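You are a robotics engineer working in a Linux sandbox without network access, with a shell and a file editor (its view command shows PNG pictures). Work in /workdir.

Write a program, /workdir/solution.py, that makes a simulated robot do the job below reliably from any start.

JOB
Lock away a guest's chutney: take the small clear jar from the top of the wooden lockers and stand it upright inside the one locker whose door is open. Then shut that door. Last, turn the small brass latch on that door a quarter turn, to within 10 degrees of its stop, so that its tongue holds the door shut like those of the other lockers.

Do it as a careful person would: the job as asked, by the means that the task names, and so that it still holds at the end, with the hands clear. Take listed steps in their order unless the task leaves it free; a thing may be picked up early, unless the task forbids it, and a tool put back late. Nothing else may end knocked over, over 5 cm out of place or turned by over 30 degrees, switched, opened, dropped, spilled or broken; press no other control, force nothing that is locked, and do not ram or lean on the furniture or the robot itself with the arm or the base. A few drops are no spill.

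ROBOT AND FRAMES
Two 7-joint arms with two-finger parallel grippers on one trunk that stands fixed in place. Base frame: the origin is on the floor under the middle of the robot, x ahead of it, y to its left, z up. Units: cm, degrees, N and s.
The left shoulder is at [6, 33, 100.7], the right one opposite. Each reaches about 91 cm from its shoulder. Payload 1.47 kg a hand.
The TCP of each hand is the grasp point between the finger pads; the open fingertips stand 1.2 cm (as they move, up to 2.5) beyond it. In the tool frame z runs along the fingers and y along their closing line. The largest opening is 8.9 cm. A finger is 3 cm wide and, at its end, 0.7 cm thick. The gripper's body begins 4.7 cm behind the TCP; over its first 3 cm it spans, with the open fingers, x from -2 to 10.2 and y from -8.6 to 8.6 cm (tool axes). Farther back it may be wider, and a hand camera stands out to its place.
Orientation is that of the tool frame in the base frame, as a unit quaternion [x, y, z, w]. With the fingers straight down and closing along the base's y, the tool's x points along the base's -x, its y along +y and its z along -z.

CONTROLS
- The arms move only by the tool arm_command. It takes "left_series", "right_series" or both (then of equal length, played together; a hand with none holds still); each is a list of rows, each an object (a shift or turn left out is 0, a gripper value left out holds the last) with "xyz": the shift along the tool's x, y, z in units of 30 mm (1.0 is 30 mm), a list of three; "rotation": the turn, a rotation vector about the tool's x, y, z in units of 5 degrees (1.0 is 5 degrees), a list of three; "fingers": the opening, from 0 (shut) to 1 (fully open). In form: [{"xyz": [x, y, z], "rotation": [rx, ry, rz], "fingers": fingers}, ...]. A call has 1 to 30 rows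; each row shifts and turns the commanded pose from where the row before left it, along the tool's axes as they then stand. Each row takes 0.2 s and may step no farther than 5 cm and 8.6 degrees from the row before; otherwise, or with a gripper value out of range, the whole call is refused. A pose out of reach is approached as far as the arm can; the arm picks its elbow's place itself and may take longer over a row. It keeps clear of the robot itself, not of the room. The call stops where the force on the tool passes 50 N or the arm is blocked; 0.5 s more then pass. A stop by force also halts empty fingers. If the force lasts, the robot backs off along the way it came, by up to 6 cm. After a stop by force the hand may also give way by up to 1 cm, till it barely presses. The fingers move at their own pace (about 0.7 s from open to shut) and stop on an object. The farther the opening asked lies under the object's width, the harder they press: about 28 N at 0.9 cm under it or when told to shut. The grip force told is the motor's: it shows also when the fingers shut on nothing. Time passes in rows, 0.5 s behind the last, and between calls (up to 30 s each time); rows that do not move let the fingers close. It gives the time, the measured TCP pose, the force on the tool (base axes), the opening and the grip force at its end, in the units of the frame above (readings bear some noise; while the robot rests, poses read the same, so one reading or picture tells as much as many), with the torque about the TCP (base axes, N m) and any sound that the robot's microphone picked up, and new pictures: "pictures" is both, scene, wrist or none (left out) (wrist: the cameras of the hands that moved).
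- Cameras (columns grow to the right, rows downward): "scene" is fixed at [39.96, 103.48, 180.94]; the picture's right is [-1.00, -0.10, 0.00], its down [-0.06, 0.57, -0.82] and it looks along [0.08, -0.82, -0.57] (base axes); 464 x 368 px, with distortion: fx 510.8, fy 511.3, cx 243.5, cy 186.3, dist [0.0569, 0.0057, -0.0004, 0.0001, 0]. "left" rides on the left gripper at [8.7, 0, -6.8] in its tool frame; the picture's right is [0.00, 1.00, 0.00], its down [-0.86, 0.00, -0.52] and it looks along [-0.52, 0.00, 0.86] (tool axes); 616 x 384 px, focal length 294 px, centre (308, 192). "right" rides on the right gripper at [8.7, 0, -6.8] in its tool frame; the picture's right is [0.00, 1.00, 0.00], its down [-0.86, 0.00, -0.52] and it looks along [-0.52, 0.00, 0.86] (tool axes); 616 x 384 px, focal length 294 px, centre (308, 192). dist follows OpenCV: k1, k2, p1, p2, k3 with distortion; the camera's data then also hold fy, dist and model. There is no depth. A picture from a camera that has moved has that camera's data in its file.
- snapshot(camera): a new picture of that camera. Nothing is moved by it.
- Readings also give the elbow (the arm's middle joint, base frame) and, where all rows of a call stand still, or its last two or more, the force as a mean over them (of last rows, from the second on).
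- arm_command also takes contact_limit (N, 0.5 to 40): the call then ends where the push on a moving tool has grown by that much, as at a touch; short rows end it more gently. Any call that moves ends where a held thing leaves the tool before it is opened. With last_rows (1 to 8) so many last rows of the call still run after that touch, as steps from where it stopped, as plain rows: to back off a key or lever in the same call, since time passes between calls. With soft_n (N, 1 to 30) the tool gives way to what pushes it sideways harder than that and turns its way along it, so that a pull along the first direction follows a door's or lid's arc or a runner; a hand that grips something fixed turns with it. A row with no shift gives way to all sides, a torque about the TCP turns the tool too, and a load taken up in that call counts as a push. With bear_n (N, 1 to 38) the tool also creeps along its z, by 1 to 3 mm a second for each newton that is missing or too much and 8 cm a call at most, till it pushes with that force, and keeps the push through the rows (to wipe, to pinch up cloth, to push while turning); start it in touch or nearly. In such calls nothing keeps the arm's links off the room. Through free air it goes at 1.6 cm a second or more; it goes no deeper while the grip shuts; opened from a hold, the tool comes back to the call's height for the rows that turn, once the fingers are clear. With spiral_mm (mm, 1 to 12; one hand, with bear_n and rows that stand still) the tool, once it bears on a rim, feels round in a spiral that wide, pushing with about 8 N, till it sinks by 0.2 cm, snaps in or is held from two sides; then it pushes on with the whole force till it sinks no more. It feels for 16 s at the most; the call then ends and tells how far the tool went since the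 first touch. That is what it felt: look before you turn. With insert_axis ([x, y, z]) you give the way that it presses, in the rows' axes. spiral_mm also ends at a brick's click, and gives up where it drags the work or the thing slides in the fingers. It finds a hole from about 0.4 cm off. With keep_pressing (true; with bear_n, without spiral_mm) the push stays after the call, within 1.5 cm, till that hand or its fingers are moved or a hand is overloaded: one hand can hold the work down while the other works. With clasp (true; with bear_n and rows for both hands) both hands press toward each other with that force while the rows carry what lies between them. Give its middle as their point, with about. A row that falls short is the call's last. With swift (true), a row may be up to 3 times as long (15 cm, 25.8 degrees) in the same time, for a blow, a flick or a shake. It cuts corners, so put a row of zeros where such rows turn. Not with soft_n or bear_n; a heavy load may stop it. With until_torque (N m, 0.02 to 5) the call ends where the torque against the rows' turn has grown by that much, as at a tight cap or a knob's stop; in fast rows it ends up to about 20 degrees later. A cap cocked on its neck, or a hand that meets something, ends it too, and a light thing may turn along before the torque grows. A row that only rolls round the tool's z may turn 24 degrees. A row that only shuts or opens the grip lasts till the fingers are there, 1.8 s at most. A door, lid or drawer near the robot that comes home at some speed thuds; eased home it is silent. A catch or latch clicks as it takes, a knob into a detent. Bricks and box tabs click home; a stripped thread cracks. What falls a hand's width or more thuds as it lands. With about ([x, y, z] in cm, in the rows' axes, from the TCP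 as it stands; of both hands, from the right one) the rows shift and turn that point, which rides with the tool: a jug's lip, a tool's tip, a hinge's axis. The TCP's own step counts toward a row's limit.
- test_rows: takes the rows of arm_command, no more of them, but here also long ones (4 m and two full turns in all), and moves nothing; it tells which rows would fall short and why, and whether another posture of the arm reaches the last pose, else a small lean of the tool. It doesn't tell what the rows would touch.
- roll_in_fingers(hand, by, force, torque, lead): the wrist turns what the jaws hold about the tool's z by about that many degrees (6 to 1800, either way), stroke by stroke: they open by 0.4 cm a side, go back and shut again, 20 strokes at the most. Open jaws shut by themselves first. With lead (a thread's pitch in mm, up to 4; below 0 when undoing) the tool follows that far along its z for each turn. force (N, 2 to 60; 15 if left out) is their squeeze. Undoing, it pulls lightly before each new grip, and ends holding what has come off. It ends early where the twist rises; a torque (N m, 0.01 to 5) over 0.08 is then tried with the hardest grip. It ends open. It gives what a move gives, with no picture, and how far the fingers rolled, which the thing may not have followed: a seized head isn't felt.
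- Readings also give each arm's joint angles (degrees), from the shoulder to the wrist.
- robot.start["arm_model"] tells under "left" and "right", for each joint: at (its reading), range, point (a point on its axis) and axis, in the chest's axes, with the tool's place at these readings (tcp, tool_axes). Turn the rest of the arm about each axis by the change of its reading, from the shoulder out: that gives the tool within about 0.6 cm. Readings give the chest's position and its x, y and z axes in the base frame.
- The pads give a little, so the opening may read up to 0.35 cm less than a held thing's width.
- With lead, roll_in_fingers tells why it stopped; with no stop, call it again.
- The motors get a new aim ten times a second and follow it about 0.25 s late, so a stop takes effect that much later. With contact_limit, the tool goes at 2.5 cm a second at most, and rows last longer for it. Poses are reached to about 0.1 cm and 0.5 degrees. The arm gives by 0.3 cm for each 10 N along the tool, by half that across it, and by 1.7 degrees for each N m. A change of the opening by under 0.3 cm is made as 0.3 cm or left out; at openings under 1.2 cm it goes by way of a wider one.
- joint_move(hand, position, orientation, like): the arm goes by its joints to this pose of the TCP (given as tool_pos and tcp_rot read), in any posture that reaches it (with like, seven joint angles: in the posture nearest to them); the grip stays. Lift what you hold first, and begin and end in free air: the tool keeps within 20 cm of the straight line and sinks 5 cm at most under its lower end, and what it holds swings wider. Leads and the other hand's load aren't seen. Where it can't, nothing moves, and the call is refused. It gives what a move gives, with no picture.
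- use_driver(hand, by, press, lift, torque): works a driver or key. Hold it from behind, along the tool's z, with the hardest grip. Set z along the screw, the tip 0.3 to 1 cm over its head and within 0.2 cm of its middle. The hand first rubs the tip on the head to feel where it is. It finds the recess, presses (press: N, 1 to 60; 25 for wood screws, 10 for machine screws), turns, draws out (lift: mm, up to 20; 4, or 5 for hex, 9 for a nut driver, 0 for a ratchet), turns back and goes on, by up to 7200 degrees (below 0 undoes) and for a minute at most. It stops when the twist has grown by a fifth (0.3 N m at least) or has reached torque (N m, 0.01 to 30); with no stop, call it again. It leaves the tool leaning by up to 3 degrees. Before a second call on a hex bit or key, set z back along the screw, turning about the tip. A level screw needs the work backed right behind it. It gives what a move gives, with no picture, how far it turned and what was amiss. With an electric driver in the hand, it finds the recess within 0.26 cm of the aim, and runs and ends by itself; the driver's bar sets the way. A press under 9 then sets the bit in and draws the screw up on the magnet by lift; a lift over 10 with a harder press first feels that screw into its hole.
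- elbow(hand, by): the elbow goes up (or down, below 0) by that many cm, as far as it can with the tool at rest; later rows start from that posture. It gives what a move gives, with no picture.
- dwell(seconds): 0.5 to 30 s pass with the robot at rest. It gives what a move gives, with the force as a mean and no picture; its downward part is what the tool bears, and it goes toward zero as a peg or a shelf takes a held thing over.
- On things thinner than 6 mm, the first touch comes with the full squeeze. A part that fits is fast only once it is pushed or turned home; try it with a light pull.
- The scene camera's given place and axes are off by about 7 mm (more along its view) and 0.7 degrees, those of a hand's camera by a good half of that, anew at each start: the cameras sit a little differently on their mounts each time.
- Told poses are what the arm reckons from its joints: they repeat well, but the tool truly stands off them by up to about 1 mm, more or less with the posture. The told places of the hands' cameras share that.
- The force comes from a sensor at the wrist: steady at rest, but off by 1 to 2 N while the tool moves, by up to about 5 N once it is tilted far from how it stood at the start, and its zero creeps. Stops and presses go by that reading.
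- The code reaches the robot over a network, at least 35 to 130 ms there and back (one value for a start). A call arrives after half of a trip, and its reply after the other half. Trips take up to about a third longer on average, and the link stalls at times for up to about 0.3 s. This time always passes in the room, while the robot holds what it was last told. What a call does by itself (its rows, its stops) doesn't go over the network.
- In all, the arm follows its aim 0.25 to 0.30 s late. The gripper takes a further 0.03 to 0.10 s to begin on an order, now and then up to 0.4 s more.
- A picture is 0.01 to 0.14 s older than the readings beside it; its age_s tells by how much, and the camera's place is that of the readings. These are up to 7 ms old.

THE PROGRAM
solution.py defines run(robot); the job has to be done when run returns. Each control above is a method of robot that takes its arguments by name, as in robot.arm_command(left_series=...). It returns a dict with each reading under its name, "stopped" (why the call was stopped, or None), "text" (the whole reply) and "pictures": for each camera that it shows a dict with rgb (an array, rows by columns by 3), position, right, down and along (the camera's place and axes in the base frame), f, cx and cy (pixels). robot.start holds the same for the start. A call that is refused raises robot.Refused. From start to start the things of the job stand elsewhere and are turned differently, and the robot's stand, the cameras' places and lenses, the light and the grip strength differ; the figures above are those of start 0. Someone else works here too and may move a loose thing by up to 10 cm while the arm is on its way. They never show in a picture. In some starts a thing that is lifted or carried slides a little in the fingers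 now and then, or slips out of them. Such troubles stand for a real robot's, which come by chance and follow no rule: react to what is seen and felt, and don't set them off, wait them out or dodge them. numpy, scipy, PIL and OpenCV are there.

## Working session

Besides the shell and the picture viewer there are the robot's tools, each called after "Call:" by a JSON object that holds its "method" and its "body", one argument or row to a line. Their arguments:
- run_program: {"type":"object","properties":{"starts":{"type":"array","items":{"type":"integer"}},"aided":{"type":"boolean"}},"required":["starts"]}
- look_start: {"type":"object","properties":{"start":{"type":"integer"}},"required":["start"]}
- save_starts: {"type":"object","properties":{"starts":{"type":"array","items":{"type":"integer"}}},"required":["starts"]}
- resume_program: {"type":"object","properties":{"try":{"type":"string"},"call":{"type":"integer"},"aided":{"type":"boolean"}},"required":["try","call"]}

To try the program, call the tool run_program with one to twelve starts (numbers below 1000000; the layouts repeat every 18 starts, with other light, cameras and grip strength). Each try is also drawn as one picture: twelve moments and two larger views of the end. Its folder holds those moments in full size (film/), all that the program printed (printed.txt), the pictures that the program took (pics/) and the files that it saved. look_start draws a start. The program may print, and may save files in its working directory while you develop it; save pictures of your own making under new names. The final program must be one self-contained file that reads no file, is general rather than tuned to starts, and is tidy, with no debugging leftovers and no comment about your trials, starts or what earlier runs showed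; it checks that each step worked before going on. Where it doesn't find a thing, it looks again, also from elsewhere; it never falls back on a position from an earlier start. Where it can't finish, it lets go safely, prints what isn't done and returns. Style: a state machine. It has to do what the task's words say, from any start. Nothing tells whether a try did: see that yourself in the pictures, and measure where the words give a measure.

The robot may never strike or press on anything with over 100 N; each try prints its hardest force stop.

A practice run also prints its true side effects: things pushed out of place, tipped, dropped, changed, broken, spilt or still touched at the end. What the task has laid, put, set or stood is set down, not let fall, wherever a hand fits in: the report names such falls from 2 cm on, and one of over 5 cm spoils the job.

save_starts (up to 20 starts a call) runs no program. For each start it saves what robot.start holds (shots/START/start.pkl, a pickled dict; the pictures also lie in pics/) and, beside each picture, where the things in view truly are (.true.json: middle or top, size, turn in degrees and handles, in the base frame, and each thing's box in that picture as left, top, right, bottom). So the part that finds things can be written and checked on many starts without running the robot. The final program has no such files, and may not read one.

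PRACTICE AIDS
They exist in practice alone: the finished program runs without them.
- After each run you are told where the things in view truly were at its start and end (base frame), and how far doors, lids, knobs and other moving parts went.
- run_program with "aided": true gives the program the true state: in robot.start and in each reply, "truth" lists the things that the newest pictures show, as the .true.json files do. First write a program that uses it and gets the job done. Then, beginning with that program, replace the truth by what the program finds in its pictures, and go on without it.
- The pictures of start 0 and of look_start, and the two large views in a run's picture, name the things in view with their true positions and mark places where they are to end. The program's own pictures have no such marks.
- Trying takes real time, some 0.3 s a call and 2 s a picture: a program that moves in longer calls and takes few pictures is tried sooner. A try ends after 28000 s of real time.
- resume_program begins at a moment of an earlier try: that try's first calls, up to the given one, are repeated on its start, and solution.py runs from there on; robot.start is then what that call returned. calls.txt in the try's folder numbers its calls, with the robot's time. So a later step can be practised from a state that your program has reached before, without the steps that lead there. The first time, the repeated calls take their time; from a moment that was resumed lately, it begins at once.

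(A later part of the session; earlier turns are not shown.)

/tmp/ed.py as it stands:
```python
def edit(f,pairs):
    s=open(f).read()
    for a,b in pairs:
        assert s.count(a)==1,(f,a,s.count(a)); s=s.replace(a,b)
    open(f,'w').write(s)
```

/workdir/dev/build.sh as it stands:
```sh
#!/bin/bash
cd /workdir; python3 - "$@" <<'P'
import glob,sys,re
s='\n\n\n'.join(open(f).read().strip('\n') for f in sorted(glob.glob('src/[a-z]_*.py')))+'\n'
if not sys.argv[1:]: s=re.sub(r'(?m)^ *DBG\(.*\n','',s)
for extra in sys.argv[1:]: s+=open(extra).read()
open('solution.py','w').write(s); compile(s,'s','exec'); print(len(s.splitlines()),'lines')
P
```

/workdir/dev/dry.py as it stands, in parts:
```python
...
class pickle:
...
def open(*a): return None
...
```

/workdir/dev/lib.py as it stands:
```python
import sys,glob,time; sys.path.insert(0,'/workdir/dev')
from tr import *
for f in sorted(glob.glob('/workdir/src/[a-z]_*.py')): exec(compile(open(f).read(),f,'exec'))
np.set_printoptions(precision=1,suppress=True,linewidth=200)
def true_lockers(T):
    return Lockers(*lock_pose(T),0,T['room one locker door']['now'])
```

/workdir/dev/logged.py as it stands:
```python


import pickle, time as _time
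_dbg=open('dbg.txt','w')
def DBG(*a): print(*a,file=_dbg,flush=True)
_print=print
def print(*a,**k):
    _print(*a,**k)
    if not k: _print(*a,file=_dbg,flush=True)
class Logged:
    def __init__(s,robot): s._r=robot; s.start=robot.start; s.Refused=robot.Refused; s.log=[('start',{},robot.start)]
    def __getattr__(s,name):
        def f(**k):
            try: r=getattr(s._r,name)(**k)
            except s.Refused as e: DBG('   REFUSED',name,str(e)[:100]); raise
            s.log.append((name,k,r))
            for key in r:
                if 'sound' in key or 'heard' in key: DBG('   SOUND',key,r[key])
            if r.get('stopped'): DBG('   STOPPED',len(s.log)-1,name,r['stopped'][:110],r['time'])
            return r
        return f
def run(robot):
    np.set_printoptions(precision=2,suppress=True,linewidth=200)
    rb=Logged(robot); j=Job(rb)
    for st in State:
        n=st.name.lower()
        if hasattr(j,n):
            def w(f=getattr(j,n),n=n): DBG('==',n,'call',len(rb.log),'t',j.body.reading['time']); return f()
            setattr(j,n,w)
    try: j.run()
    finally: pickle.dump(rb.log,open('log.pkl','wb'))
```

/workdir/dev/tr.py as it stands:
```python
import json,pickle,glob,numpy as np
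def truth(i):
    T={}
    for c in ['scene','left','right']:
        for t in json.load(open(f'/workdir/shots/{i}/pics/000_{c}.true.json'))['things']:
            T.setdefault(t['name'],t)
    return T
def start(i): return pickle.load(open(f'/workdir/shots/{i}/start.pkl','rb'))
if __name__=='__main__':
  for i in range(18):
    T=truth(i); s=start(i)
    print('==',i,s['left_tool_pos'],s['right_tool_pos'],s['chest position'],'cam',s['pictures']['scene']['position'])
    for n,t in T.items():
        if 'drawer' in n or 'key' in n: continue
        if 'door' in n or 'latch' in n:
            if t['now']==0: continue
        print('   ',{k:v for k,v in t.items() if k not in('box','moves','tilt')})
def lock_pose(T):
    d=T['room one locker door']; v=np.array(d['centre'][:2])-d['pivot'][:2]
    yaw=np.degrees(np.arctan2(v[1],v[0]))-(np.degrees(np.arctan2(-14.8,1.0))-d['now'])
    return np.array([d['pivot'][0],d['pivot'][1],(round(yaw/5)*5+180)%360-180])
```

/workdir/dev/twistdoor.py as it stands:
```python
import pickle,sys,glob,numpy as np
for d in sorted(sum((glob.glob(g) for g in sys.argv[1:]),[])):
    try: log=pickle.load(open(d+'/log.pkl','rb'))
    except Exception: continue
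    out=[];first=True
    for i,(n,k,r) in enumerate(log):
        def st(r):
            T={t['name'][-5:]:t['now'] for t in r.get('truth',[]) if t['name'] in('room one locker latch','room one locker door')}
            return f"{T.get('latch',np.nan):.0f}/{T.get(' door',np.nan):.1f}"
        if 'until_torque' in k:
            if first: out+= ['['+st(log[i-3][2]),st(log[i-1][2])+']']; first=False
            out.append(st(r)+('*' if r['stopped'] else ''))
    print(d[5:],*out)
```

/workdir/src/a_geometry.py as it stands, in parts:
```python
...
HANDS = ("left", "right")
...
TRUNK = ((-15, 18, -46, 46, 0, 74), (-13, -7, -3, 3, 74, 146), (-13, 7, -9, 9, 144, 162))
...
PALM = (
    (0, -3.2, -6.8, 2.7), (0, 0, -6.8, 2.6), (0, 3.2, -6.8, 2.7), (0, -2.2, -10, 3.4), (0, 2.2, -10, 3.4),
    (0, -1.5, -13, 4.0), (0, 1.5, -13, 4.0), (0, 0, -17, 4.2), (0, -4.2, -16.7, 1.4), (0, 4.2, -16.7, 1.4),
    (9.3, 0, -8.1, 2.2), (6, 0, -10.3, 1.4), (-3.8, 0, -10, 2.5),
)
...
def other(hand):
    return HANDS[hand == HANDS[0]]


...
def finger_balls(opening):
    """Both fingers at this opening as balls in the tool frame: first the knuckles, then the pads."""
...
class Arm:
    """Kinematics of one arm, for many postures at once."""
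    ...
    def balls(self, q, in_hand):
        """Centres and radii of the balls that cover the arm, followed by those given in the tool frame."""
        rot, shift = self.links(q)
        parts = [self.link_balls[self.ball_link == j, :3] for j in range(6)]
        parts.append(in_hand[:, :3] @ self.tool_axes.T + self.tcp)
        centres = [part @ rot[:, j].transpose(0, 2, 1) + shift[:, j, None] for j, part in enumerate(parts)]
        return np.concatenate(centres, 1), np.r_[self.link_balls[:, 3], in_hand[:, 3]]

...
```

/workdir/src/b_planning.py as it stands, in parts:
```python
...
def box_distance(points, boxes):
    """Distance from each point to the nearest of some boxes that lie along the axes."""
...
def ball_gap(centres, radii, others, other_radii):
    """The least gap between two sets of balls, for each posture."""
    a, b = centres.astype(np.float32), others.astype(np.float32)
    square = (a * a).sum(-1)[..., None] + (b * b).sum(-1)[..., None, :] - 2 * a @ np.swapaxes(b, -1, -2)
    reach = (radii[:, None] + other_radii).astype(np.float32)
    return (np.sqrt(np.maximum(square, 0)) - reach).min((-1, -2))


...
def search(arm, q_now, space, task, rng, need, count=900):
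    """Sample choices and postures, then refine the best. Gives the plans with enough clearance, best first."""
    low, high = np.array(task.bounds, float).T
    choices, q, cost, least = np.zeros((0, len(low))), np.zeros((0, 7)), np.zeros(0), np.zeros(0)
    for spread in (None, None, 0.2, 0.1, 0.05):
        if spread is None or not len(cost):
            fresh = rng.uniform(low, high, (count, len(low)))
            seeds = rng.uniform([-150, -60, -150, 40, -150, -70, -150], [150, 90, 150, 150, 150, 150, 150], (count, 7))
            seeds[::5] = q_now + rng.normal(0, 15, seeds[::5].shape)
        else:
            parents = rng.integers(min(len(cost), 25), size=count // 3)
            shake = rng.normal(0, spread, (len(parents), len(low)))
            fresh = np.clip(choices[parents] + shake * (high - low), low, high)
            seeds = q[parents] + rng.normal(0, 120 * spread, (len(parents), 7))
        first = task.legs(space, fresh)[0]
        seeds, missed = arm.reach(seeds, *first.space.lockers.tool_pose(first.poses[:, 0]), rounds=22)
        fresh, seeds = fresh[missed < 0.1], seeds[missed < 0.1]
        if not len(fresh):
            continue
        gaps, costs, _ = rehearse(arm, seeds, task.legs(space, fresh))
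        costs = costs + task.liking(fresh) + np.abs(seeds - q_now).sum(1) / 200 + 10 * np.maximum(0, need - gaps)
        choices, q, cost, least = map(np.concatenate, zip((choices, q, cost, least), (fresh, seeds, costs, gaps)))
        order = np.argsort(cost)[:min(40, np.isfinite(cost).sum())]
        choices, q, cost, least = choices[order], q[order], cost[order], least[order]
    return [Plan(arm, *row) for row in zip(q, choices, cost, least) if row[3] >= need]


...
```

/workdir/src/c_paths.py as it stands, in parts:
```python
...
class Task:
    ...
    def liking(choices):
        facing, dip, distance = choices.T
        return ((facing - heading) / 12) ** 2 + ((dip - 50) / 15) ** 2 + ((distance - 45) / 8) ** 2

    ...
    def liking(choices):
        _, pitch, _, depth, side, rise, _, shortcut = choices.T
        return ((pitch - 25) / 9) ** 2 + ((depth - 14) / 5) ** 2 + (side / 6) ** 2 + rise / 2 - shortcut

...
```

```bash
cd /workdir; cat > dev/strays.py <<'P'
exec(open('/workdir/dev/lib.py').read())
import pickle
np.set_printoptions(precision=0,suppress=True,linewidth=220)
rows=[]
for d in sorted(glob.glob('runs/01[3-9]*')+glob.glob('runs/02*')):
    try: log=pickle.load(open(d+'/log.pkl','rb'))
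    except Exception: continue
    arms={h:Arm(log[0][2],h) for h in HANDS}; last=log[0][2]
    for i,(n,k,r) in enumerate(log):
        if n=='joint_move':
            h=k['hand']; a=arms[h]; q=np.array(r[h+'_joint angles']); like=np.array(k['like']); q0=np.array(last[h+'_joint angles'])
            hand=np.vstack([PALM,finger_balls(r[h+'_opening'])])
            c,rad=a.balls(np.array([like,q]),hand); dev=np.linalg.norm(c[0]-c[1],axis=1).max()
            link=np.r_[a.ball_link,np.full(len(hand),6)]
            tr=[(box_distance(c[0][link>0],[b])-rad[link>0]).min() for b in TRUNK]
            sg=[ball_gap(c[0][n_],rad[n_],c[0][f],rad[f]) for n_,f in ((link <= 1, link >= 4), (link == 2, link >= 5), (link == 3, link == 6))]
            o=other(h); co,ro=arms[o].balls(np.array([r[o+'_joint angles']]),np.array(PALM)); og=ball_gap(c[0],rad,co[0],ro)
            m=np.array([1,1 if h=='left' else -1,1]); mq=np.array([m[1],1,m[1],1,m[1],1,m[1]])
            el=c[0][link==2][-1]*m
            rows.append((d[5:],i,dev,like*mq,q0*mq,q*mq,el,np.array(r[h+'_elbow'])*m,np.array(k['position'])*m,np.array([*tr,*sg,og])))
        if 'time' in r and 'left_opening' in r: last=r
pickle.dump(rows,open('/tmp/strays.pkl','wb'))
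D=np.array([r[2] for r in rows]); print(len(D),[(t,int((D>t).sum())) for t in (2,3,4,6,8,12)])
for r in rows:
    if r[2]>5: print(r[0],r[1],'dev %.0f'%r[2],'like',r[3],'got',r[5],'elbow',r[6],'->',r[7],'tcp',r[8],'gaps',r[9])
P
python3 dev/strays.py
```

```text
1816 [(2, 73), (3, 40), (4, 28), (6, 20), (8, 15), (12, 10)]
013_start1 82 dev 11 like [-73. -48. 125. 103. 107. -48. -47.] got [-64. -71.  96.  95. 156. -31. -82.] elbow [  7.  11. 121.] -> [ -2.   6. 110.] tcp [ 50.  -4. 107.] gaps [22.  6. 17. 18. 19. 11. 11.]
015_start26 51 dev 25 like [  71.  -54.  -73.  129.   69.  116. -133.] got [  11.   -5.  -36.  127.   92.  163. -142.] elbow [  4.  59. 115.] -> [  8.  36. 130.] tcp [ 28.  29. 131.] gaps [22. 23. 29. 16. 26. 13. 46.]
015_start26 53 dev 7 like [  37.  -34.  -69.  105.   49.  142. -125.] got [  26.  -20.  -68.  102.   51.  153. -138.] elbow [ -5.  50. 123.] -> [  1.  41. 129.] tcp [ 22.  40. 129.] gaps [22. 20. 35. 20. 17.  8. 41.]
015_start36 85 dev 14 like [-65.  82. 140.  80. -87.  97.   6.] got [-82.  59. 120.  88. -42.  81. -16.] elbow [ 17.   7. 112.] -> [ 14.  10. 118.] tcp [ 65.  17. 123.] gaps [21. 14. 24. 24. 26. 16. 22.]
015_start39 45 dev 6 like [  89.  -54.  -78.   85.   60.   78. -125.] got [  88.  -42.  -90.   84.   74.   89. -128.] elbow [ 10.  13. 123.] -> [ 10.  13. 123.] tcp [ 53.  26. 142.] gaps [22. 14. 13. 24. 26. 18. 23.]
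015_start39 46 dev 6 like [  97.  -53.  -67.   81.   55.   90. -123.] got [  92.  -40.  -78.   80.   70.  101. -128.] elbow [ 11.  14. 124.] -> [ 12.  15. 124.] tcp [ 42.  36. 148.] gaps [22. 16. 12. 25. 26. 16. 26.]
015_start39 47 dev 6 like [ 105.  -52.  -57.   77.   51.  102. -122.] got [  97.  -40.  -66.   76.   66.  112. -128.] elbow [ 12.  15. 124.] -> [ 13.  16. 125.] tcp [ 29.  42. 150.] gaps [22. 17. 11. 26. 26. 15. 29.]
015_start39 78 dev 16 like [  55.  -32.  -86.   92.   55.   82. -141.] got [ -11.    8.  -51.   90.   91.  114. -149.] elbow [  4.  21. 128.] -> [ 13.  27. 129.] tcp [ 50.  12. 131.] gaps [22. 11.  6. 22. 26. 17. 26.]
015_start39 116 dev 5 like [ 84. -45. -69.  81.  35. 117. -35.] got [ 79. -33. -77.  79.  45. 124. -44.] elbow [  7.  17. 126.] -> [  8.  17. 126.] tcp [ 35.  35. 135.] gaps [22. 14.  7. 25. 25. 14. 28.]
016_start19 70 dev 13 like [  65.  -67.  -44.  120. -145.  -38.   82.] got [  42.  -48.  -47.  125. -111.  -58.   55.] elbow [  1.  60. 113.] -> [ -6.  49. 123.] tcp [ 33.  25. 136.] gaps [22. 22. 26. 20. 19. 12. 46.]
016_start21 14 dev 5 like [ 21. -53. -55. 132.  48. 109. -72.] got [ 12. -44. -52. 131.  52. 117. -77.] elbow [-11.  25. 124.] -> [-11.  25. 124.] tcp [ 26.  32. 124.] gaps [21.  6. 10. 14. 24. 14. 25.]
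016_start21 15 dev 9 like [ 29. -52. -51. 132.  60. 130. -57.] got [ 12. -38. -45. 130.  63. 145. -66.] elbow [-10.  23. 125.] -> [ -8.  26. 126.] tcp [ 16.  35. 130.] gaps [21.  8. 11. 15. 19. 10. 30.]
016_start21 16 dev 6 like [ 35. -47. -54. 117.  45. 112. -73.] got [ 24. -36. -52. 116.  51. 121. -80.] elbow [ -7.  22. 126.] -> [ -6.  23. 126.] tcp [ 28.  33. 128.] gaps [21.  8.  8. 18. 23. 13. 30.]
016_start21 17 dev 7 like [ 42. -43. -57. 103.  31.  94. -89.] got [ 29. -30. -57. 101.  42. 103. -98.] elbow [ -4.  22. 127.] -> [ -2.  23. 128.] tcp [ 39.  25. 128.] gaps [21.  8.  6. 21. 26. 15. 29.]
016_start21 62 dev 26 like [  67.  -52.  -88.   83.   47.   41. -145.] got [ -17.   31.  -65.   83.  127.   98. -147.] elbow [  3.  13. 123.] -> [ 21.  23. 125.] tcp [ 55. -12. 131.] gaps [21.  6.  9. 24. 26. 19. 16.]
016_start22 70 dev 17 like [  61.  -71.  -53.  121. -157.  -50.   79.] got [  36.  -41.  -60.  127. -120.  -72.   44.] elbow [ -1.  61. 109.] -> [ -5.  47. 125.] tcp [ 33.  31. 127.] gaps [21. 22. 32. 20. 18. 10. 46.]
016_start24 55 dev 14 like [ 41. -49. -20. 121. -74.  68.  61.] got [ 75. -61. -25. 120. -93.  95.  63.] elbow [ -9.  23. 125.] -> [  2.  10. 119.] tcp [ 46.  21. 135.] gaps [22. 10. 11. 18. 26. 18. 31.]
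016_start25 70 dev 18 like [  63.  -42.  -92.   85.   51.   96. -101.] got [ -48.   16.  -18.   83.   93.  131. -110.] elbow [  3.  16. 126.] -> [ 13.  22. 127.] tcp [ 45.   9. 131.] gaps [22.  7.  7. 24. 26. 15. 20.]
016_start27 113 dev 6 like [   2.   44. -104.  110.  132.  111.  -84.] got [   5.   33. -100.  109.  122.  102.  -90.] elbow [ 29.  27. 119.] -> [ 22.  29. 126.] tcp [ 42. -14. 125.] gaps [22. 20. 12. 18. 26. 13.  7.]
017_start33 64 dev 17 like [102.  91. -46. 165.  57. -70.  76.] got [ 77.  69. -39. 161.  53. -94.  55.] elbow [  7.   3. 100.] -> [ 16.   6. 107.] tcp [46. 24. 92.] gaps [ 6.  5. 37.  4. 16.  7. 18.]
017_start39 85 dev 10 like [  85.  -52.  -39.   99.   25.  124. -152.] got [  61.  -38.  -36.   96.   34.  134. -170.] elbow [  4.  15. 125.] -> [  2.  19. 126.] tcp [ 17.  42. 131.] gaps [22. 11.  6. 21. 18.  9. 27.]
018_start26 69 dev 9 like [ 38. -67. -44. 124. -52.  59. 117.] got [ 23. -55. -42. 126. -34.  48. 105.] elbow [-11.  55. 113.] -> [-13.  45. 121.] tcp [ 42.  59. 123.] gaps [22. 20. 40. 20. 26. 19. 42.]
018_start51 48 dev 7 like [ 19. -56. -49. 130.  32.  78. -55.] got [  7. -45. -46. 128.  42.  87. -64.] elbow [-15.  48. 117.] -> [-12.  39. 124.] tcp [ 36.  41. 121.] gaps [21. 19. 36. 17. 26. 18. 40.]
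018_start51 49 dev 10 like [ 32. -59. -68. 111.  23.  90. -66.] got [ 24. -40. -73. 109.  37.  99. -79.] elbow [-13.  53. 113.] -> [ -8.  45. 124.] tcp [ 33.  55. 121.] gaps [21. 20. 38. 20. 26. 16. 41.]
018_start51 64 dev 36 like [  94.   83.  -73.  165.   74.  -24. -109.] got [  30.   20.  -23.  157.   67.  -91. -140.] elbow [ 11.   4. 108.] -> [ 20.  27. 126.] tcp [ 42.  50. 105.] gaps [17. 10. 30.  6. 20. 14. 18.]
```

```bash
cd /workdir; cat > /tmp/e4.py <<'P'
exec(open('/tmp/ed.py').read())
edit('src/b_planning.py',[
("""        costs = costs + task.liking(fresh) + np.abs(seeds - q_now).sum(1) / 200 + 10 * np.maximum(0, need - gaps)
""","""        costs += task.liking(fresh) + 10 * np.maximum(0, need - gaps)
        costs += np.abs(seeds - q_now).sum(1) / 200 + (np.maximum(0, seeds[:, 3] - 155) / 5) ** 2      # hard to get to
""")])
P
python3 /tmp/e4.py; dev/build.sh dev/logged.py; OMP_NUM_THREADS=1 python3 dev/simjob.py 15 33 51
```

```text
1570 lines
15 stow8.9/1.2l ok jm 39 9s r6:2:-1,7 l6:4:8,3 l6:3:2,2 l6:3:2,10 r6:3:7,3 r6:3:4,7
33 stow8.9/1.2l ok jm 47 12s r6:2:4,7 l6:3:8,3 l6:3:4,3 l6:10:2,-2 l6:4:3,11
51 stow8.9/1.2l ok jm 50 14s r6:2:4,7 l6:3:7,3 l6:3:4,3 l6:5:2,1 l6:5:4,11
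```

Call:
{"method": "run_program", "body": {
  "starts": [15,69,87],
  "aided": true
}}

```text
start 15: the program ran to its end; ended at 319 s after 197 calls; force stops 0; side effects: none; picture: runs/019_start15/film.png
truly, at the start (base frame, cm): chutney jar middle [69.6, 21.5, 110.5], turned 92.0 degrees; room one locker top [66.8, 43.0, 73.6], turned 0.0 degrees; room one locker door middle [37.5, 55.7, 88.8], turned to 85.0 degrees (shut 0.0, open 95.0); room one locker latch middle [25.5, 55.3, 92.3], turned to 90.0 degrees (shut 0.0, open 90.0); room three locker latch middle [52.6, -29.1, 92.6], turned to 0.0 degrees (shut 0.0, open 90.0); room six drawer middle [69.1, -15.9, 123.0], slid to 0.0 (shut 0.0, open 8.9); room four drawer middle [69.1, -15.9, 131.7], slid to 0.0 (shut 0.0, open 8.9); room eight drawer middle [69.1, -15.9, 114.3], slid to 0.0 (shut 0.0, open 8.9)
truly, at the end (base frame, cm): room one locker door middle [53.2, 43.2, 88.8], turned to 0.0 degrees (shut 0.0, open 95.0); room one locker latch middle [52.6, 30.9, 92.6], turned to 0.0 degrees (shut 0.0, open 90.0)
truly, parts that move: room one locker door turns from 0 (shut) to 95 (open) degrees: 85 at the start, -0 to 85 on the way, 0 at the end; room one locker latch turns from 0 (shut) to 90 (open) degrees: 90 at the start, 0 to 90 on the way, 0 at the end; room three locker latch turns from 0 (shut) to 90 (open) degrees: 0 at the start, 0 to 0 on the way, 0 at the end; room six drawer slides from 0 (shut) to 89 (open) mm: 0 at the start, 0 to 0 on the way, 0 at the end; room four drawer slides from 0 (shut) to 89 (open) mm: 0 at the start, 0 to 0 on the way, 0 at the end; room eight drawer slides from 0 (shut) to 89 (open) mm: 0 at the start, 0 to 0 on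 the way, 0 at the end; room three drawer slides from 0 (shut) to 89 (open) mm: 0 at the start, 0 to 0 on the way, 0 at the end; room five drawer slides from 0 (shut) to 89 (open) mm: 0 at the start, 0 to 0 on the way, 0 at the end
Setback in trying to take the jar: it is 5.3 cm from where it was.
Setback in trying to turn the latch: it isn't seen on the door.
Done: the jar is locked away.

start 69: the program ran to its end; ended at 160 s after 106 calls; force stops 0; side effects: none; picture: runs/019_start69/film.png
truly, at the start (base frame, cm): chutney jar middle [69.6, 21.5, 110.5], turned 92.0 degrees; room one locker top [66.8, 43.0, 73.6], turned 0.0 degrees; room one locker door middle [37.5, 55.7, 88.8], turned to 85.0 degrees (shut 0.0, open 95.0); room one locker latch middle [25.5, 55.3, 92.3], turned to 90.0 degrees (shut 0.0, open 90.0); room five drawer middle [69.1, 4.3, 123.0], slid to 0.0 (shut 0.0, open 8.9); room two locker latch middle [52.6, 0.9, 92.6], turned to 0.0 degrees (shut 0.0, open 90.0); room three drawer middle [69.1, 4.3, 131.7], slid to 0.0 (shut 0.0, open 8.9); room seven drawer middle [69.1, 4.3, 114.3], slid to 0.0 (shut 0.0, open 8.9); room one drawer middle [69.1, 4.3, 140.4], slid to 0.0 (shut 0.0, open 8.9); room six drawer middle [69.1, -15.9, 123.0], slid to 0.0 (shut 0.0, open 8.9); room two locker door middle [53.2, 13.2, 88.8], turned to 0.0 degrees (shut 0.0, open 95.0); room four drawer middle [69.1, -15.9, 131.7], slid to 0.0 (shut 0.0, open 8.9); room eight drawer middle [69.1, -15.9, 114.3], slid to 0.0 (shut 0.0, open 8.9)
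truly, at the end (base frame, cm): chutney jar middle [63.7, 44.7, 78.5], turned 150.0 degrees; room one locker top [66.8, 43.0, 73.6], turned 0.0 degrees; room one locker door middle [53.2, 43.2, 88.8], turned to 0.0 degrees (shut 0.0, open 95.0); room one locker latch middle [52.6, 30.9, 92.6], turned to 0.0 degrees (shut 0.0, open 90.0); room two drawer middle [69.1, -15.9, 140.4], slid to 0.0 (shut 0.0, open 8.9); room four drawer middle [69.1, -15.9, 131.7], slid to 0.0 (shut 0.0, open 8.9); room six drawer middle [69.1, -15.9, 123.0], slid to 0.0 (shut 0.0, open 8.9)
truly, parts that move: room one locker door turns from 0 (shut) to 95 (open) degrees: 85 at the start, -0 to 85 on the way, 0 at the end; room one locker latch turns from 0 (shut) to 90 (open) degrees: 90 at the start, -0 to 90 on the way, 0 at the end; room five drawer slides from 0 (shut) to 89 (open) mm: 0 at the start, 0 to 0 on the way, 0 at the end; room two locker latch turns from 0 (shut) to 90 (open) degrees: 0 at the start, 0 to 0 on the way, 0 at the end; room three drawer slides from 0 (shut) to 89 (open) mm: 0 at the start, 0 to 0 on the way, 0 at the end; room seven drawer slides from 0 (shut) to 89 (open) mm: 0 at the start, 0 to 0 on the way, 0 at the end; room one drawer slides from 0 (shut) to 89 (open) mm: 0 at the start, 0 to 0 on the way, 0 at the end; room six drawer slides from 0 (shut) to 89 (open) mm: 0 at the start, 0 to 0 on the way, 0 at the end
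Done: the jar is locked away.

start 87: the program ran to its end; ended at 89 s after 88 calls; force stops 0; side effects: spice jar tipped; spice jar on the floor; spice jar was dropped, not set down; picture: runs/019_start87/film.png
truly, at the start (base frame, cm): chutney jar middle [69.6, 21.5, 110.5], turned 92.0 degrees; room one locker top [66.8, 43.0, 73.6], turned 0.0 degrees; room one locker door middle [37.5, 55.7, 88.8], turned to 85.0 degrees (shut 0.0, open 95.0); room one locker latch middle [25.5, 55.3, 92.3], turned to 90.0 degrees (shut 0.0, open 90.0); room five drawer middle [69.1, 4.3, 123.0], slid to 0.0 (shut 0.0, open 8.9); room two locker latch middle [52.6, 0.9, 92.6], turned to 0.0 degrees (shut 0.0, open 90.0); room three drawer middle [69.1, 4.3, 131.7], slid to 0.0 (shut 0.0, open 8.9); room seven drawer middle [69.1, 4.3, 114.3], slid to 0.0 (shut 0.0, open 8.9); room one drawer middle [69.1, 4.3, 140.4], slid to 0.0 (shut 0.0, open 8.9); room six drawer middle [69.1, -15.9, 123.0], slid to 0.0 (shut 0.0, open 8.9); room four drawer middle [69.1, -15.9, 131.7], slid to 0.0 (shut 0.0, open 8.9); room two locker door middle [53.2, 13.2, 88.8], turned to 0.0 degrees (shut 0.0, open 95.0); room eight drawer middle [69.1, -15.9, 114.3], slid to 0.0 (shut 0.0, open 8.9); jackfruit tin middle [66.8, 36.0, 111.1], turned 0.0 degrees; room two drawer middle [69.1, -15.9, 140.4], slid to 0.0 (shut 0.0, open 8.9)
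truly, at the end (base frame, cm): chutney jar middle [50.2, -21.7, 3.1], turned 101.0 degrees; room one locker top [66.8, 43.0, 73.6], turned 0.0 degrees; room one locker door middle [37.5, 55.7, 88.8], turned to 85.0 degrees (shut 0.0, open 95.0); room one locker latch middle [25.5, 55.3, 92.3], turned to 90.0 degrees (shut 0.0, open 90.0); room two drawer middle [69.1, -15.9, 140.4], slid to 0.0 (shut 0.0, open 8.9); room four drawer middle [69.1, -15.9, 131.7], slid to 0.0 (shut 0.0, open 8.9); room six drawer middle [69.1, -15.9, 123.0], slid to 0.0 (shut 0.0, open 8.9)
truly, parts that move: room one locker door turns from 0 (shut) to 95 (open) degrees: 85 at the start, 85 to 85 on the way, 85 at the end; room one locker latch turns from 0 (shut) to 90 (open) degrees: 90 at the start, 90 to 90 on the way, 90 at the end; room five drawer slides from 0 (shut) to 89 (open) mm: 0 at the start, 0 to 0 on the way, 0 at the end; room two locker latch turns from 0 (shut) to 90 (open) degrees: 0 at the start, 0 to 0 on the way, 0 at the end; room three drawer slides from 0 (shut) to 89 (open) mm: 0 at the start, 0 to 0 on the way, 0 at the end; room seven drawer slides from 0 (shut) to 89 (open) mm: 0 at the start, 0 to 0 on the way, 0 at the end; room one drawer slides from 0 (shut) to 89 (open) mm: 0 at the start, 0 to 0 on the way, 0 at the end; room six drawer slides from 0 (shut) to 89 (open) mm: 0 at the start, 0 to 0 on the way, 0 at the end
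Setback in trying to take the jar: it is 7.0 cm from where it was.
Setback in trying to carry the jar: the left hand ended 0.1 cm short (stopped in row 6 (left hand): the held thing left the tool; the commanded pose is now the measured one).
The jar is seen upright neither on the lockers nor in the open one.
Not done: the jar is not in the locker; the door is not shut; the latch is not turned.
```

```bash
cd /workdir; python3 dev/slips.py 'runs/019*'; grep -A14 "== carry" runs/019_start87/dbg.txt | cut -c1-170; grep plan runs/019_start87/dbg.txt | cut -c1-170; for s in 15 69; do echo; sed -n '/== latch/,$p' runs/019_start$s/dbg.txt | cut -c1-150; done; python3 dev/twistdoor.py 'runs/019*'
```

```text
019_start87
  43 t+2.2..4.3 rows 6 [ 10.8 -32.3 114.8]->[ -7.2 -14.6 114.8] slid 109.3 jar [-17.2 -50.2  -0.6] tilt 74 op 0.0 gf 19.1 row 6 (left hand): the held thing left the tool;  thud
== carry call 39 t 40.2
   hold [ 13.34 -30.89 114.74] [-0.04  0.03 -0.05] 0.97 6.16
   hold [ 11.   -32.39 114.84] [-0.04 -0.01 -0.09] 1.0 6.16
   SOUND heard thud
   STOPPED 43 arm_command stopped in row 6 (left hand): the held thing left the tool; the commanded pose is now the measured one 44.5
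Setback in trying to carry the jar: the left hand ended 0.1 cm short (stopped in row 6 (left hand): the held thing left the tool; the commanded pose is now the measured o
== seek call 47 t 47.3
   plan left [ 2.46 50.   45.17] [ -9.84 -60.6    0.77 138.9   12.88  31.4  -12.64] 0.4 12.0
   route left 6.0 2 [ 3.15 13.03 13.03]
   plan left [-32.14  47.4   44.72] [ 32.43 -60.77 -37.12 128.06  11.02  41.91 -44.5 ] 0.8 13.6
   route left 6.0 2 [13.96  9.64  9.64]
   plan left [32.71 47.99 46.05] [-16.85 -50.09  32.37 122.99 -32.5   51.24  59.62] 1.6 4.8
   route left 6.0 2 [9.61 6.85 6.85]
   plan left [-6.45 40.51 42.  ] [ -2.51 -61.89  46.31 135.88 -16.32  25.89  57.  ] 1.3 5.0
   route left 6.0 2 [6.74 6.98 6.98]
   plan left [-45.75  48.    13.32  11.97   1.57   5.32   0.38   0.7 ] [ 48.24  -0.88 -54.11  88.87  34.02  66.7  -58.33] 19.9 1.5
   plan left [34.13 41.01  8.07 12.6  -1.29  0.    1.    0.89] [-59.81 -35.77  62.36 103.35   0.05  55.18  43.24] 16.3 1.3
   plan left [ 2.46 50.   45.17] [ -9.84 -60.6    0.77 138.9   12.88  31.4  -12.64] 0.4 12.0
   plan left [-32.14  47.4   44.72] [ 32.43 -60.77 -37.12 128.06  11.02  41.91 -44.5 ] 0.8 13.6
   plan left [32.71 47.99 46.05] [-16.85 -50.09  32.37 122.99 -32.5   51.24  59.62] 1.6 4.8
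   plan left [-6.45 40.51 42.  ] [ -2.51 -61.89  46.31 135.88 -16.32  25.89  57.  ] 1.3 5.0
   plan left [23.69 62.59 51.65] [ -5.54 -57.13   9.96 156.01 -31.2   30.58  47.71] 2.0 5.5
   plan left [-0.81 64.87 47.18] [ 26.94 -65.37 -43.17 154.95 -54.56  29.62  19.17] 1.8 6.0

== latch call 91 t 137.5
   plan left [-15.15   0.8    4.25] [ 86.31 103.1  -41.92 162.45  64.72 -82.41 -92.22] 22.1 2.4
   route left 6.0 None [ 2.68 -0.89 -3.65]
   route left 6.0 None [ 2.68 -0.89 -3.65]
   route left 3.0 None [ 2.68 -0.89 -3.65]
   route left 0.0 4 [ 2.68 -0.89 -3.65]
Setback in trying to turn the latch: it isn't seen on the door.
== shut call 106 t 176.3
   plan left [ 24.35  37.68  -8.79  30.03  34.5  -15.81] [ 75.35 -69.2  -33.26 154.25 100.45 -60.81 -98.5 ] 2.3 4.2
   route left 6.0 5 [0.65 2.71 2.71]
   STOPPED 118 arm_command stopped in row 19 (left hand): the force on the tool changed by as much as was asked; the commanded pose now l 199.1
   short 0.01
== latch call 120 t 200.8
   plan left [-15.79   0.25   4.26] [ 86.04 103.28 -41.49 161.77  65.86 -82.49  87.26] 20.6 2.4
   route left 6.0 5 [ 2.68 -1.43 -3.65]
   route left 6.0 8 [ 3.1  -1.43 -3.65]
   route left 3.0 4 [ 1.59 -1.43 -3.65]
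   STOPPED 177 arm_command stopped in row 4 (left hand): the torque grew by the amount asked; the commanded pose is now the measured one 290.5
== clear call 181 t 293.8
   route left 6.0 5 [ 3.51 11.01 11.01]
Done: the jar is locked away.

== latch call 53 t 81.1
   plan right [-19.3    0.7    4.29] [  54.17   81.28   44.18   62.1  -156.12  110.28  -60.12] 20.6 2.1
   route left 6.0 3 [ 2.55 11.21 11.21]
   route right 6.0 4 [ 6.79  1.18 -3.59]
   STOPPED 88 arm_command stopped in row 5 (right hand): the torque grew by the amount asked; the commanded pose is now the measured one 134.6
== clear call 92 t 137.8
   route right 6.0 6 [3.56 6.79 6.79]
Done: the jar is locked away.
019_start15 [90/-0.0 90/0.0] 76/-0.0 62/-0.0 48/-0.0 34/-0.0 20/-0.0 6/-0.0 2/-0.0 0/0.0*
019_start69 [90/-0.0 87/0.0] 73/-0.0 59/-0.0 45/-0.0 31/-0.0 17/-0.0 3/-0.0 -0/-0.0*
019_start87
```

View /workdir/runs/019_start87/film.png

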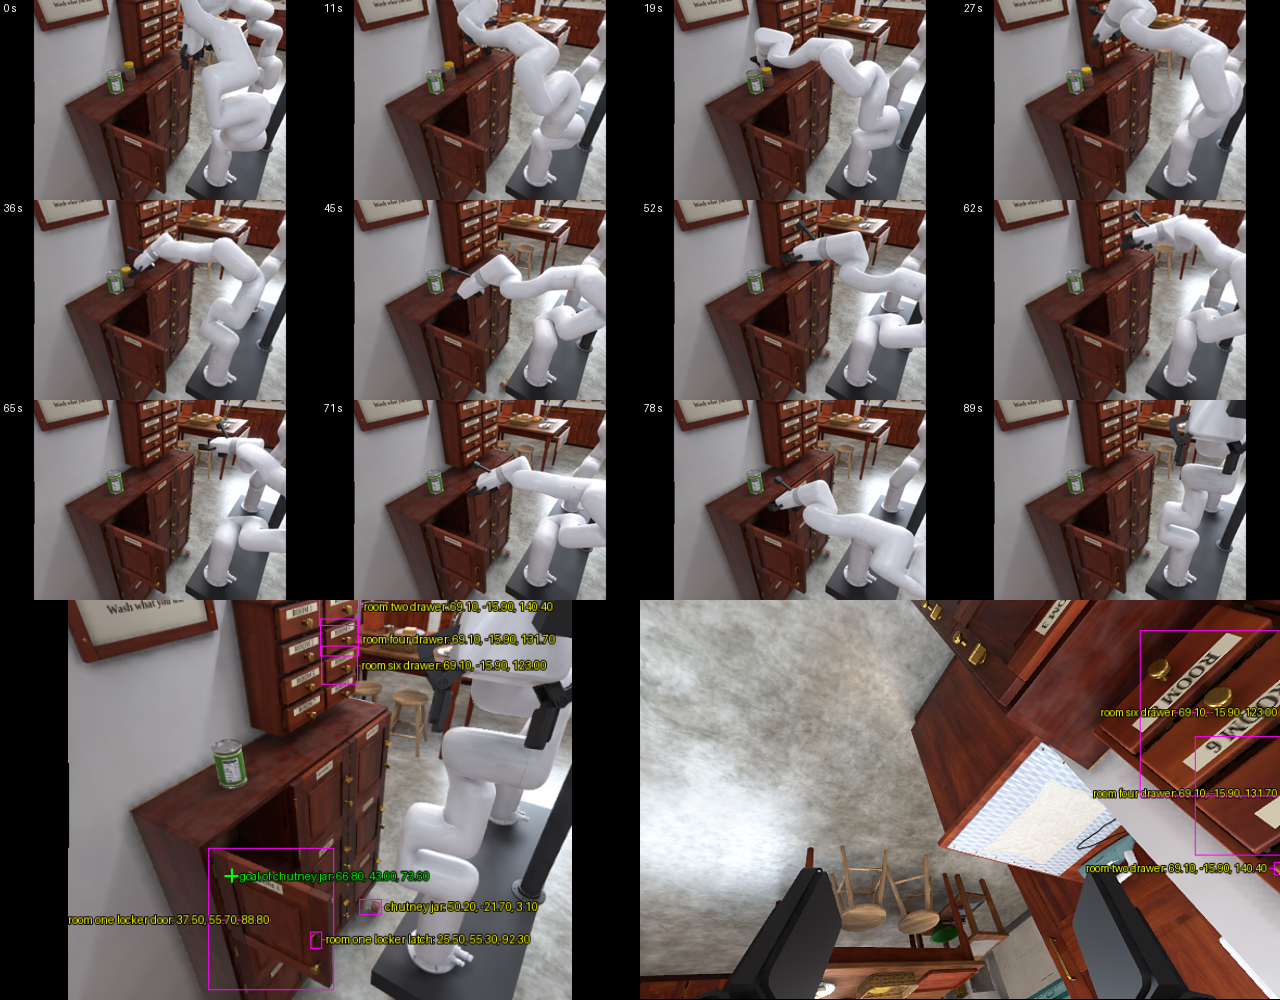

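```bash
cd /workdir; python3 - <<'P'
exec(open('/workdir/dev/lib.py').read())
import pickle
from PIL import Image
log=pickle.load(open('runs/019_start15/log.pkl','rb'))
for i in range(92,108):
    n,k,r=log[i]; print(i,n,k.get('camera',''),r.get('left_tool_pos'),r.get('left_joint angles'),r.get('left_opening'))
ims=[log[i][2]['pictures']['left']['rgb'] for i in range(92,108) if log[i][0]=='snapshot' and 'left' in log[i][2]['pictures']]
Image.fromarray(np.vstack(ims[:2])).save('/tmp/a.png')
P
```

```text
92 joint_move  [33.08, 57.6, 102.16] [89.6, 91.2, -118.7, 165.5, 77.5, 46.2, 58.8] 0.0
93 joint_move  [31.08, 60.92, 105.94] [92.2, 81.3, -109.0, 168.3, 57.2, 13.9, 42.6] 0.0
94 joint_move  [34.36, 59.42, 109.29] [88.5, 87.3, -94.0, 167.6, 60.3, -3.1, 10.5] 0.0
95 joint_move  [41.08, 53.4, 108.66] [88.0, 84.2, -81.6, 168.1, 54.8, -28.1, -17.2] 0.0
96 joint_move  [43.88, 46.18, 111.62] [83.8, 92.6, -78.4, 169.8, 49.0, -51.5, -41.5] 0.0
97 joint_move  [45.46, 38.43, 108.57] [76.2, 92.0, -74.1, 169.2, 46.5, -80.7, -75.2] 0.0
98 joint_move  [44.74, 31.26, 99.97] [86.9, 99.3, -64.6, 173.8, 40.9, -85.9, -84.1] 0.0
99 arm_command  [44.81, 31.29, 91.05] [85.4, 102.6, -42.2, 162.2, 64.4, -83.3, -92.8] 0.0
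100 arm_command  [44.81, 31.29, 91.04] [85.4, 102.6, -42.2, 162.2, 64.4, -83.2, -92.8] 3.0
101 snapshot left None None None
102 arm_command  [44.81, 31.29, 91.04] [85.4, 102.6, -42.2, 162.2, 64.4, -83.2, -92.8] 5.0
103 snapshot scene None None None
104 snapshot left None None None
105 arm_command  [43.08, 23.53, 96.25] [106.3, 84.7, -46.9, 169.4, 63.0, -70.8, -109.6] 5.0
106 arm_command  [42.74, 23.54, 96.14] [106.6, 84.4, -45.9, 169.6, 64.2, -70.8, -109.8] 5.0
107 arm_command  [42.75, 23.55, 96.14] [106.6, 84.4, -45.9, 169.6, 64.2, -70.8, -109.8] 0.0
```

View /tmp/a.png

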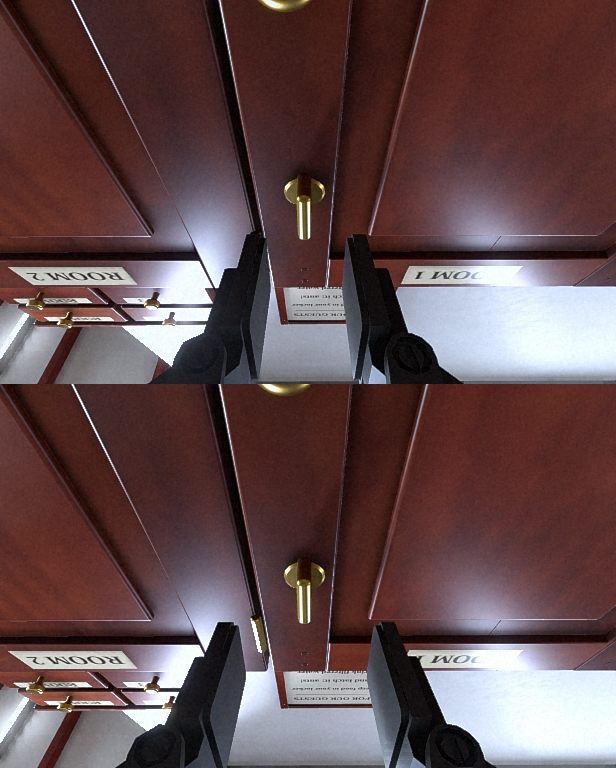

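```bash
cd /workdir && wc -l src/*.py && cat src/e_body.py
```

```text
  231 src/a_geometry.py
  200 src/b_planning.py
  257 src/c_paths.py
  250 src/d_vision.py
  133 src/d_wthings.py
   92 src/e_body.py
  370 src/f_job.py
 1533 total
# The controls and the state machine.

class Body:
    """The robot's controls, with its latest readings."""

    def __init__(self, robot):
        self.robot, self.reading = robot, robot.start
        self.arms = {hand: Arm(robot.start, hand) for hand in HANDS}
        self.mounts = {camera: np.zeros(6) for camera in CAMERAS}

    def call(self, control, **arguments):
        self.reading = getattr(self.robot, control)(**arguments)
        return self.reading

    def joints(self, hand):
        return np.array(self.reading[f"{hand}_joint angles"], float)

    def pose(self, hand):
        axes = Rotation.from_quat(self.reading[f"{hand}_tcp_rot"]).as_matrix()
        return np.array(self.reading[f"{hand}_tool_pos"], float), axes

    def opening(self, hand):
        return float(self.reading[f"{hand}_opening"])

    def shape(self, hand, q=None):
        """Centres and radii of the balls that cover an arm."""
        q = self.joints(hand) if q is None else q
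        centres, radii = self.arms[hand].balls(q[None], np.vstack([PALM, finger_balls(self.opening(hand))]))
        return centres[0], radii

    def view(self, camera, picture=None):
        """A new picture from a camera, or the one given, with the robot as it now stands."""
        picture = picture or self.robot.snapshot(camera=camera)["pictures"][camera]
        balls = [np.concatenate(part) for part in zip(*(self.shape(hand) for hand in HANDS))]
        wide_open = camera in HANDS and self.opening(camera) > WIDEST - 0.1
        return View(camera, picture, self.mounts, balls, self.pose(camera) if wide_open else None)

    def feel(self, hand):
        """The force on the resting tool."""
        reply = self.call("dwell", seconds=0.5)
        return np.array(reply.get(f"{hand}_mean force", reply[f"{hand}_contact_force"]), float)

    def grip(self, hand, opening):
        self.call("arm_command", **{f"{hand}_series": [{"fingers": min(1.0, opening / WIDEST)}] + [{}] * 3})

    def holds(self, hand, least):
        """Whether something that wide is between the fingers. A grip that has gone slack is shut anew."""
        if self.opening(hand) > least and self.reading[f"{hand}_grasp_force"] < 8:
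            self.grip(hand, 0)
        return self.opening(hand) > least

    def slide(self, hand, positions, axes, step=2.0, **options):
        """Move the tool in straight lines through poses. Gives why it was stopped, or None."""
        at, facing = self.pose(hand)
        rows = []
        for position, new in zip(np.reshape(positions, (-1, 3)), np.reshape(axes, (-1, 3, 3))):
            shift, turn = position - at, Rotation.from_matrix(facing.T @ new).as_rotvec(degrees=True)
            count = int(np.ceil(max(1, np.linalg.norm(shift) / step, np.linalg.norm(turn) / min(2.5 * step, 8))))
            for k in range(count):
                now = facing @ Rotation.from_rotvec(turn * k / count, degrees=True).as_matrix()
                rows.append({"xyz": (shift @ now / count / 3).tolist(), "rotation": (turn / count / 5).tolist()})
            at, facing = position, new
        for k in range(0, len(rows), 30):
            stopped = self.call("arm_command", **{f"{hand}_series": rows[k:k + 30]}, **options)["stopped"]
            if stopped:
                return stopped
        return None

    def move(self, hand, positions, axes, step=2.0):
        """Slide through free air, and check that the tool got there."""
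        stopped = self.slide(hand, positions, axes, step)
        missed = np.linalg.norm(self.pose(hand)[0] - np.reshape(positions, (-1, 3))[-1])
        if stopped or missed > 1.0:
            raise Setback(f"the {hand} hand ended {missed:.1f} cm short ({stopped or 'out of reach'})")

    def travel(self, hand, postures):
        """Follow a route in joint moves so short that the arm keeps to it. Gives whether it did."""
        arm = self.arms[hand]
        for a, b in zip(postures, postures[1:]):
            run = np.linalg.norm(np.diff(arm.tool(np.linspace(a, b, 9))[0], axis=0), axis=1).sum()
            for q in line(a, b, 1 + int(max(np.abs(b - a).max() / 28, run / 15))):
                position, axes = (part[0] for part in arm.tool(q[None]))
                try:
                    stopped = self.call("joint_move", hand=hand, position=position.tolist(), like=q.tolist(),
                                        orientation=Rotation.from_matrix(axes).as_quat().tolist())["stopped"]
                except self.robot.Refused:
                    stopped = self.slide(hand, *arm.tool(line(self.joints(hand), q, 4)), step=3.0)
                if stopped:
                    raise Setback(f"the {hand} arm was {stopped}")
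                if np.abs(self.joints(hand) - q).max() > 20:
                    return False
        return True
```

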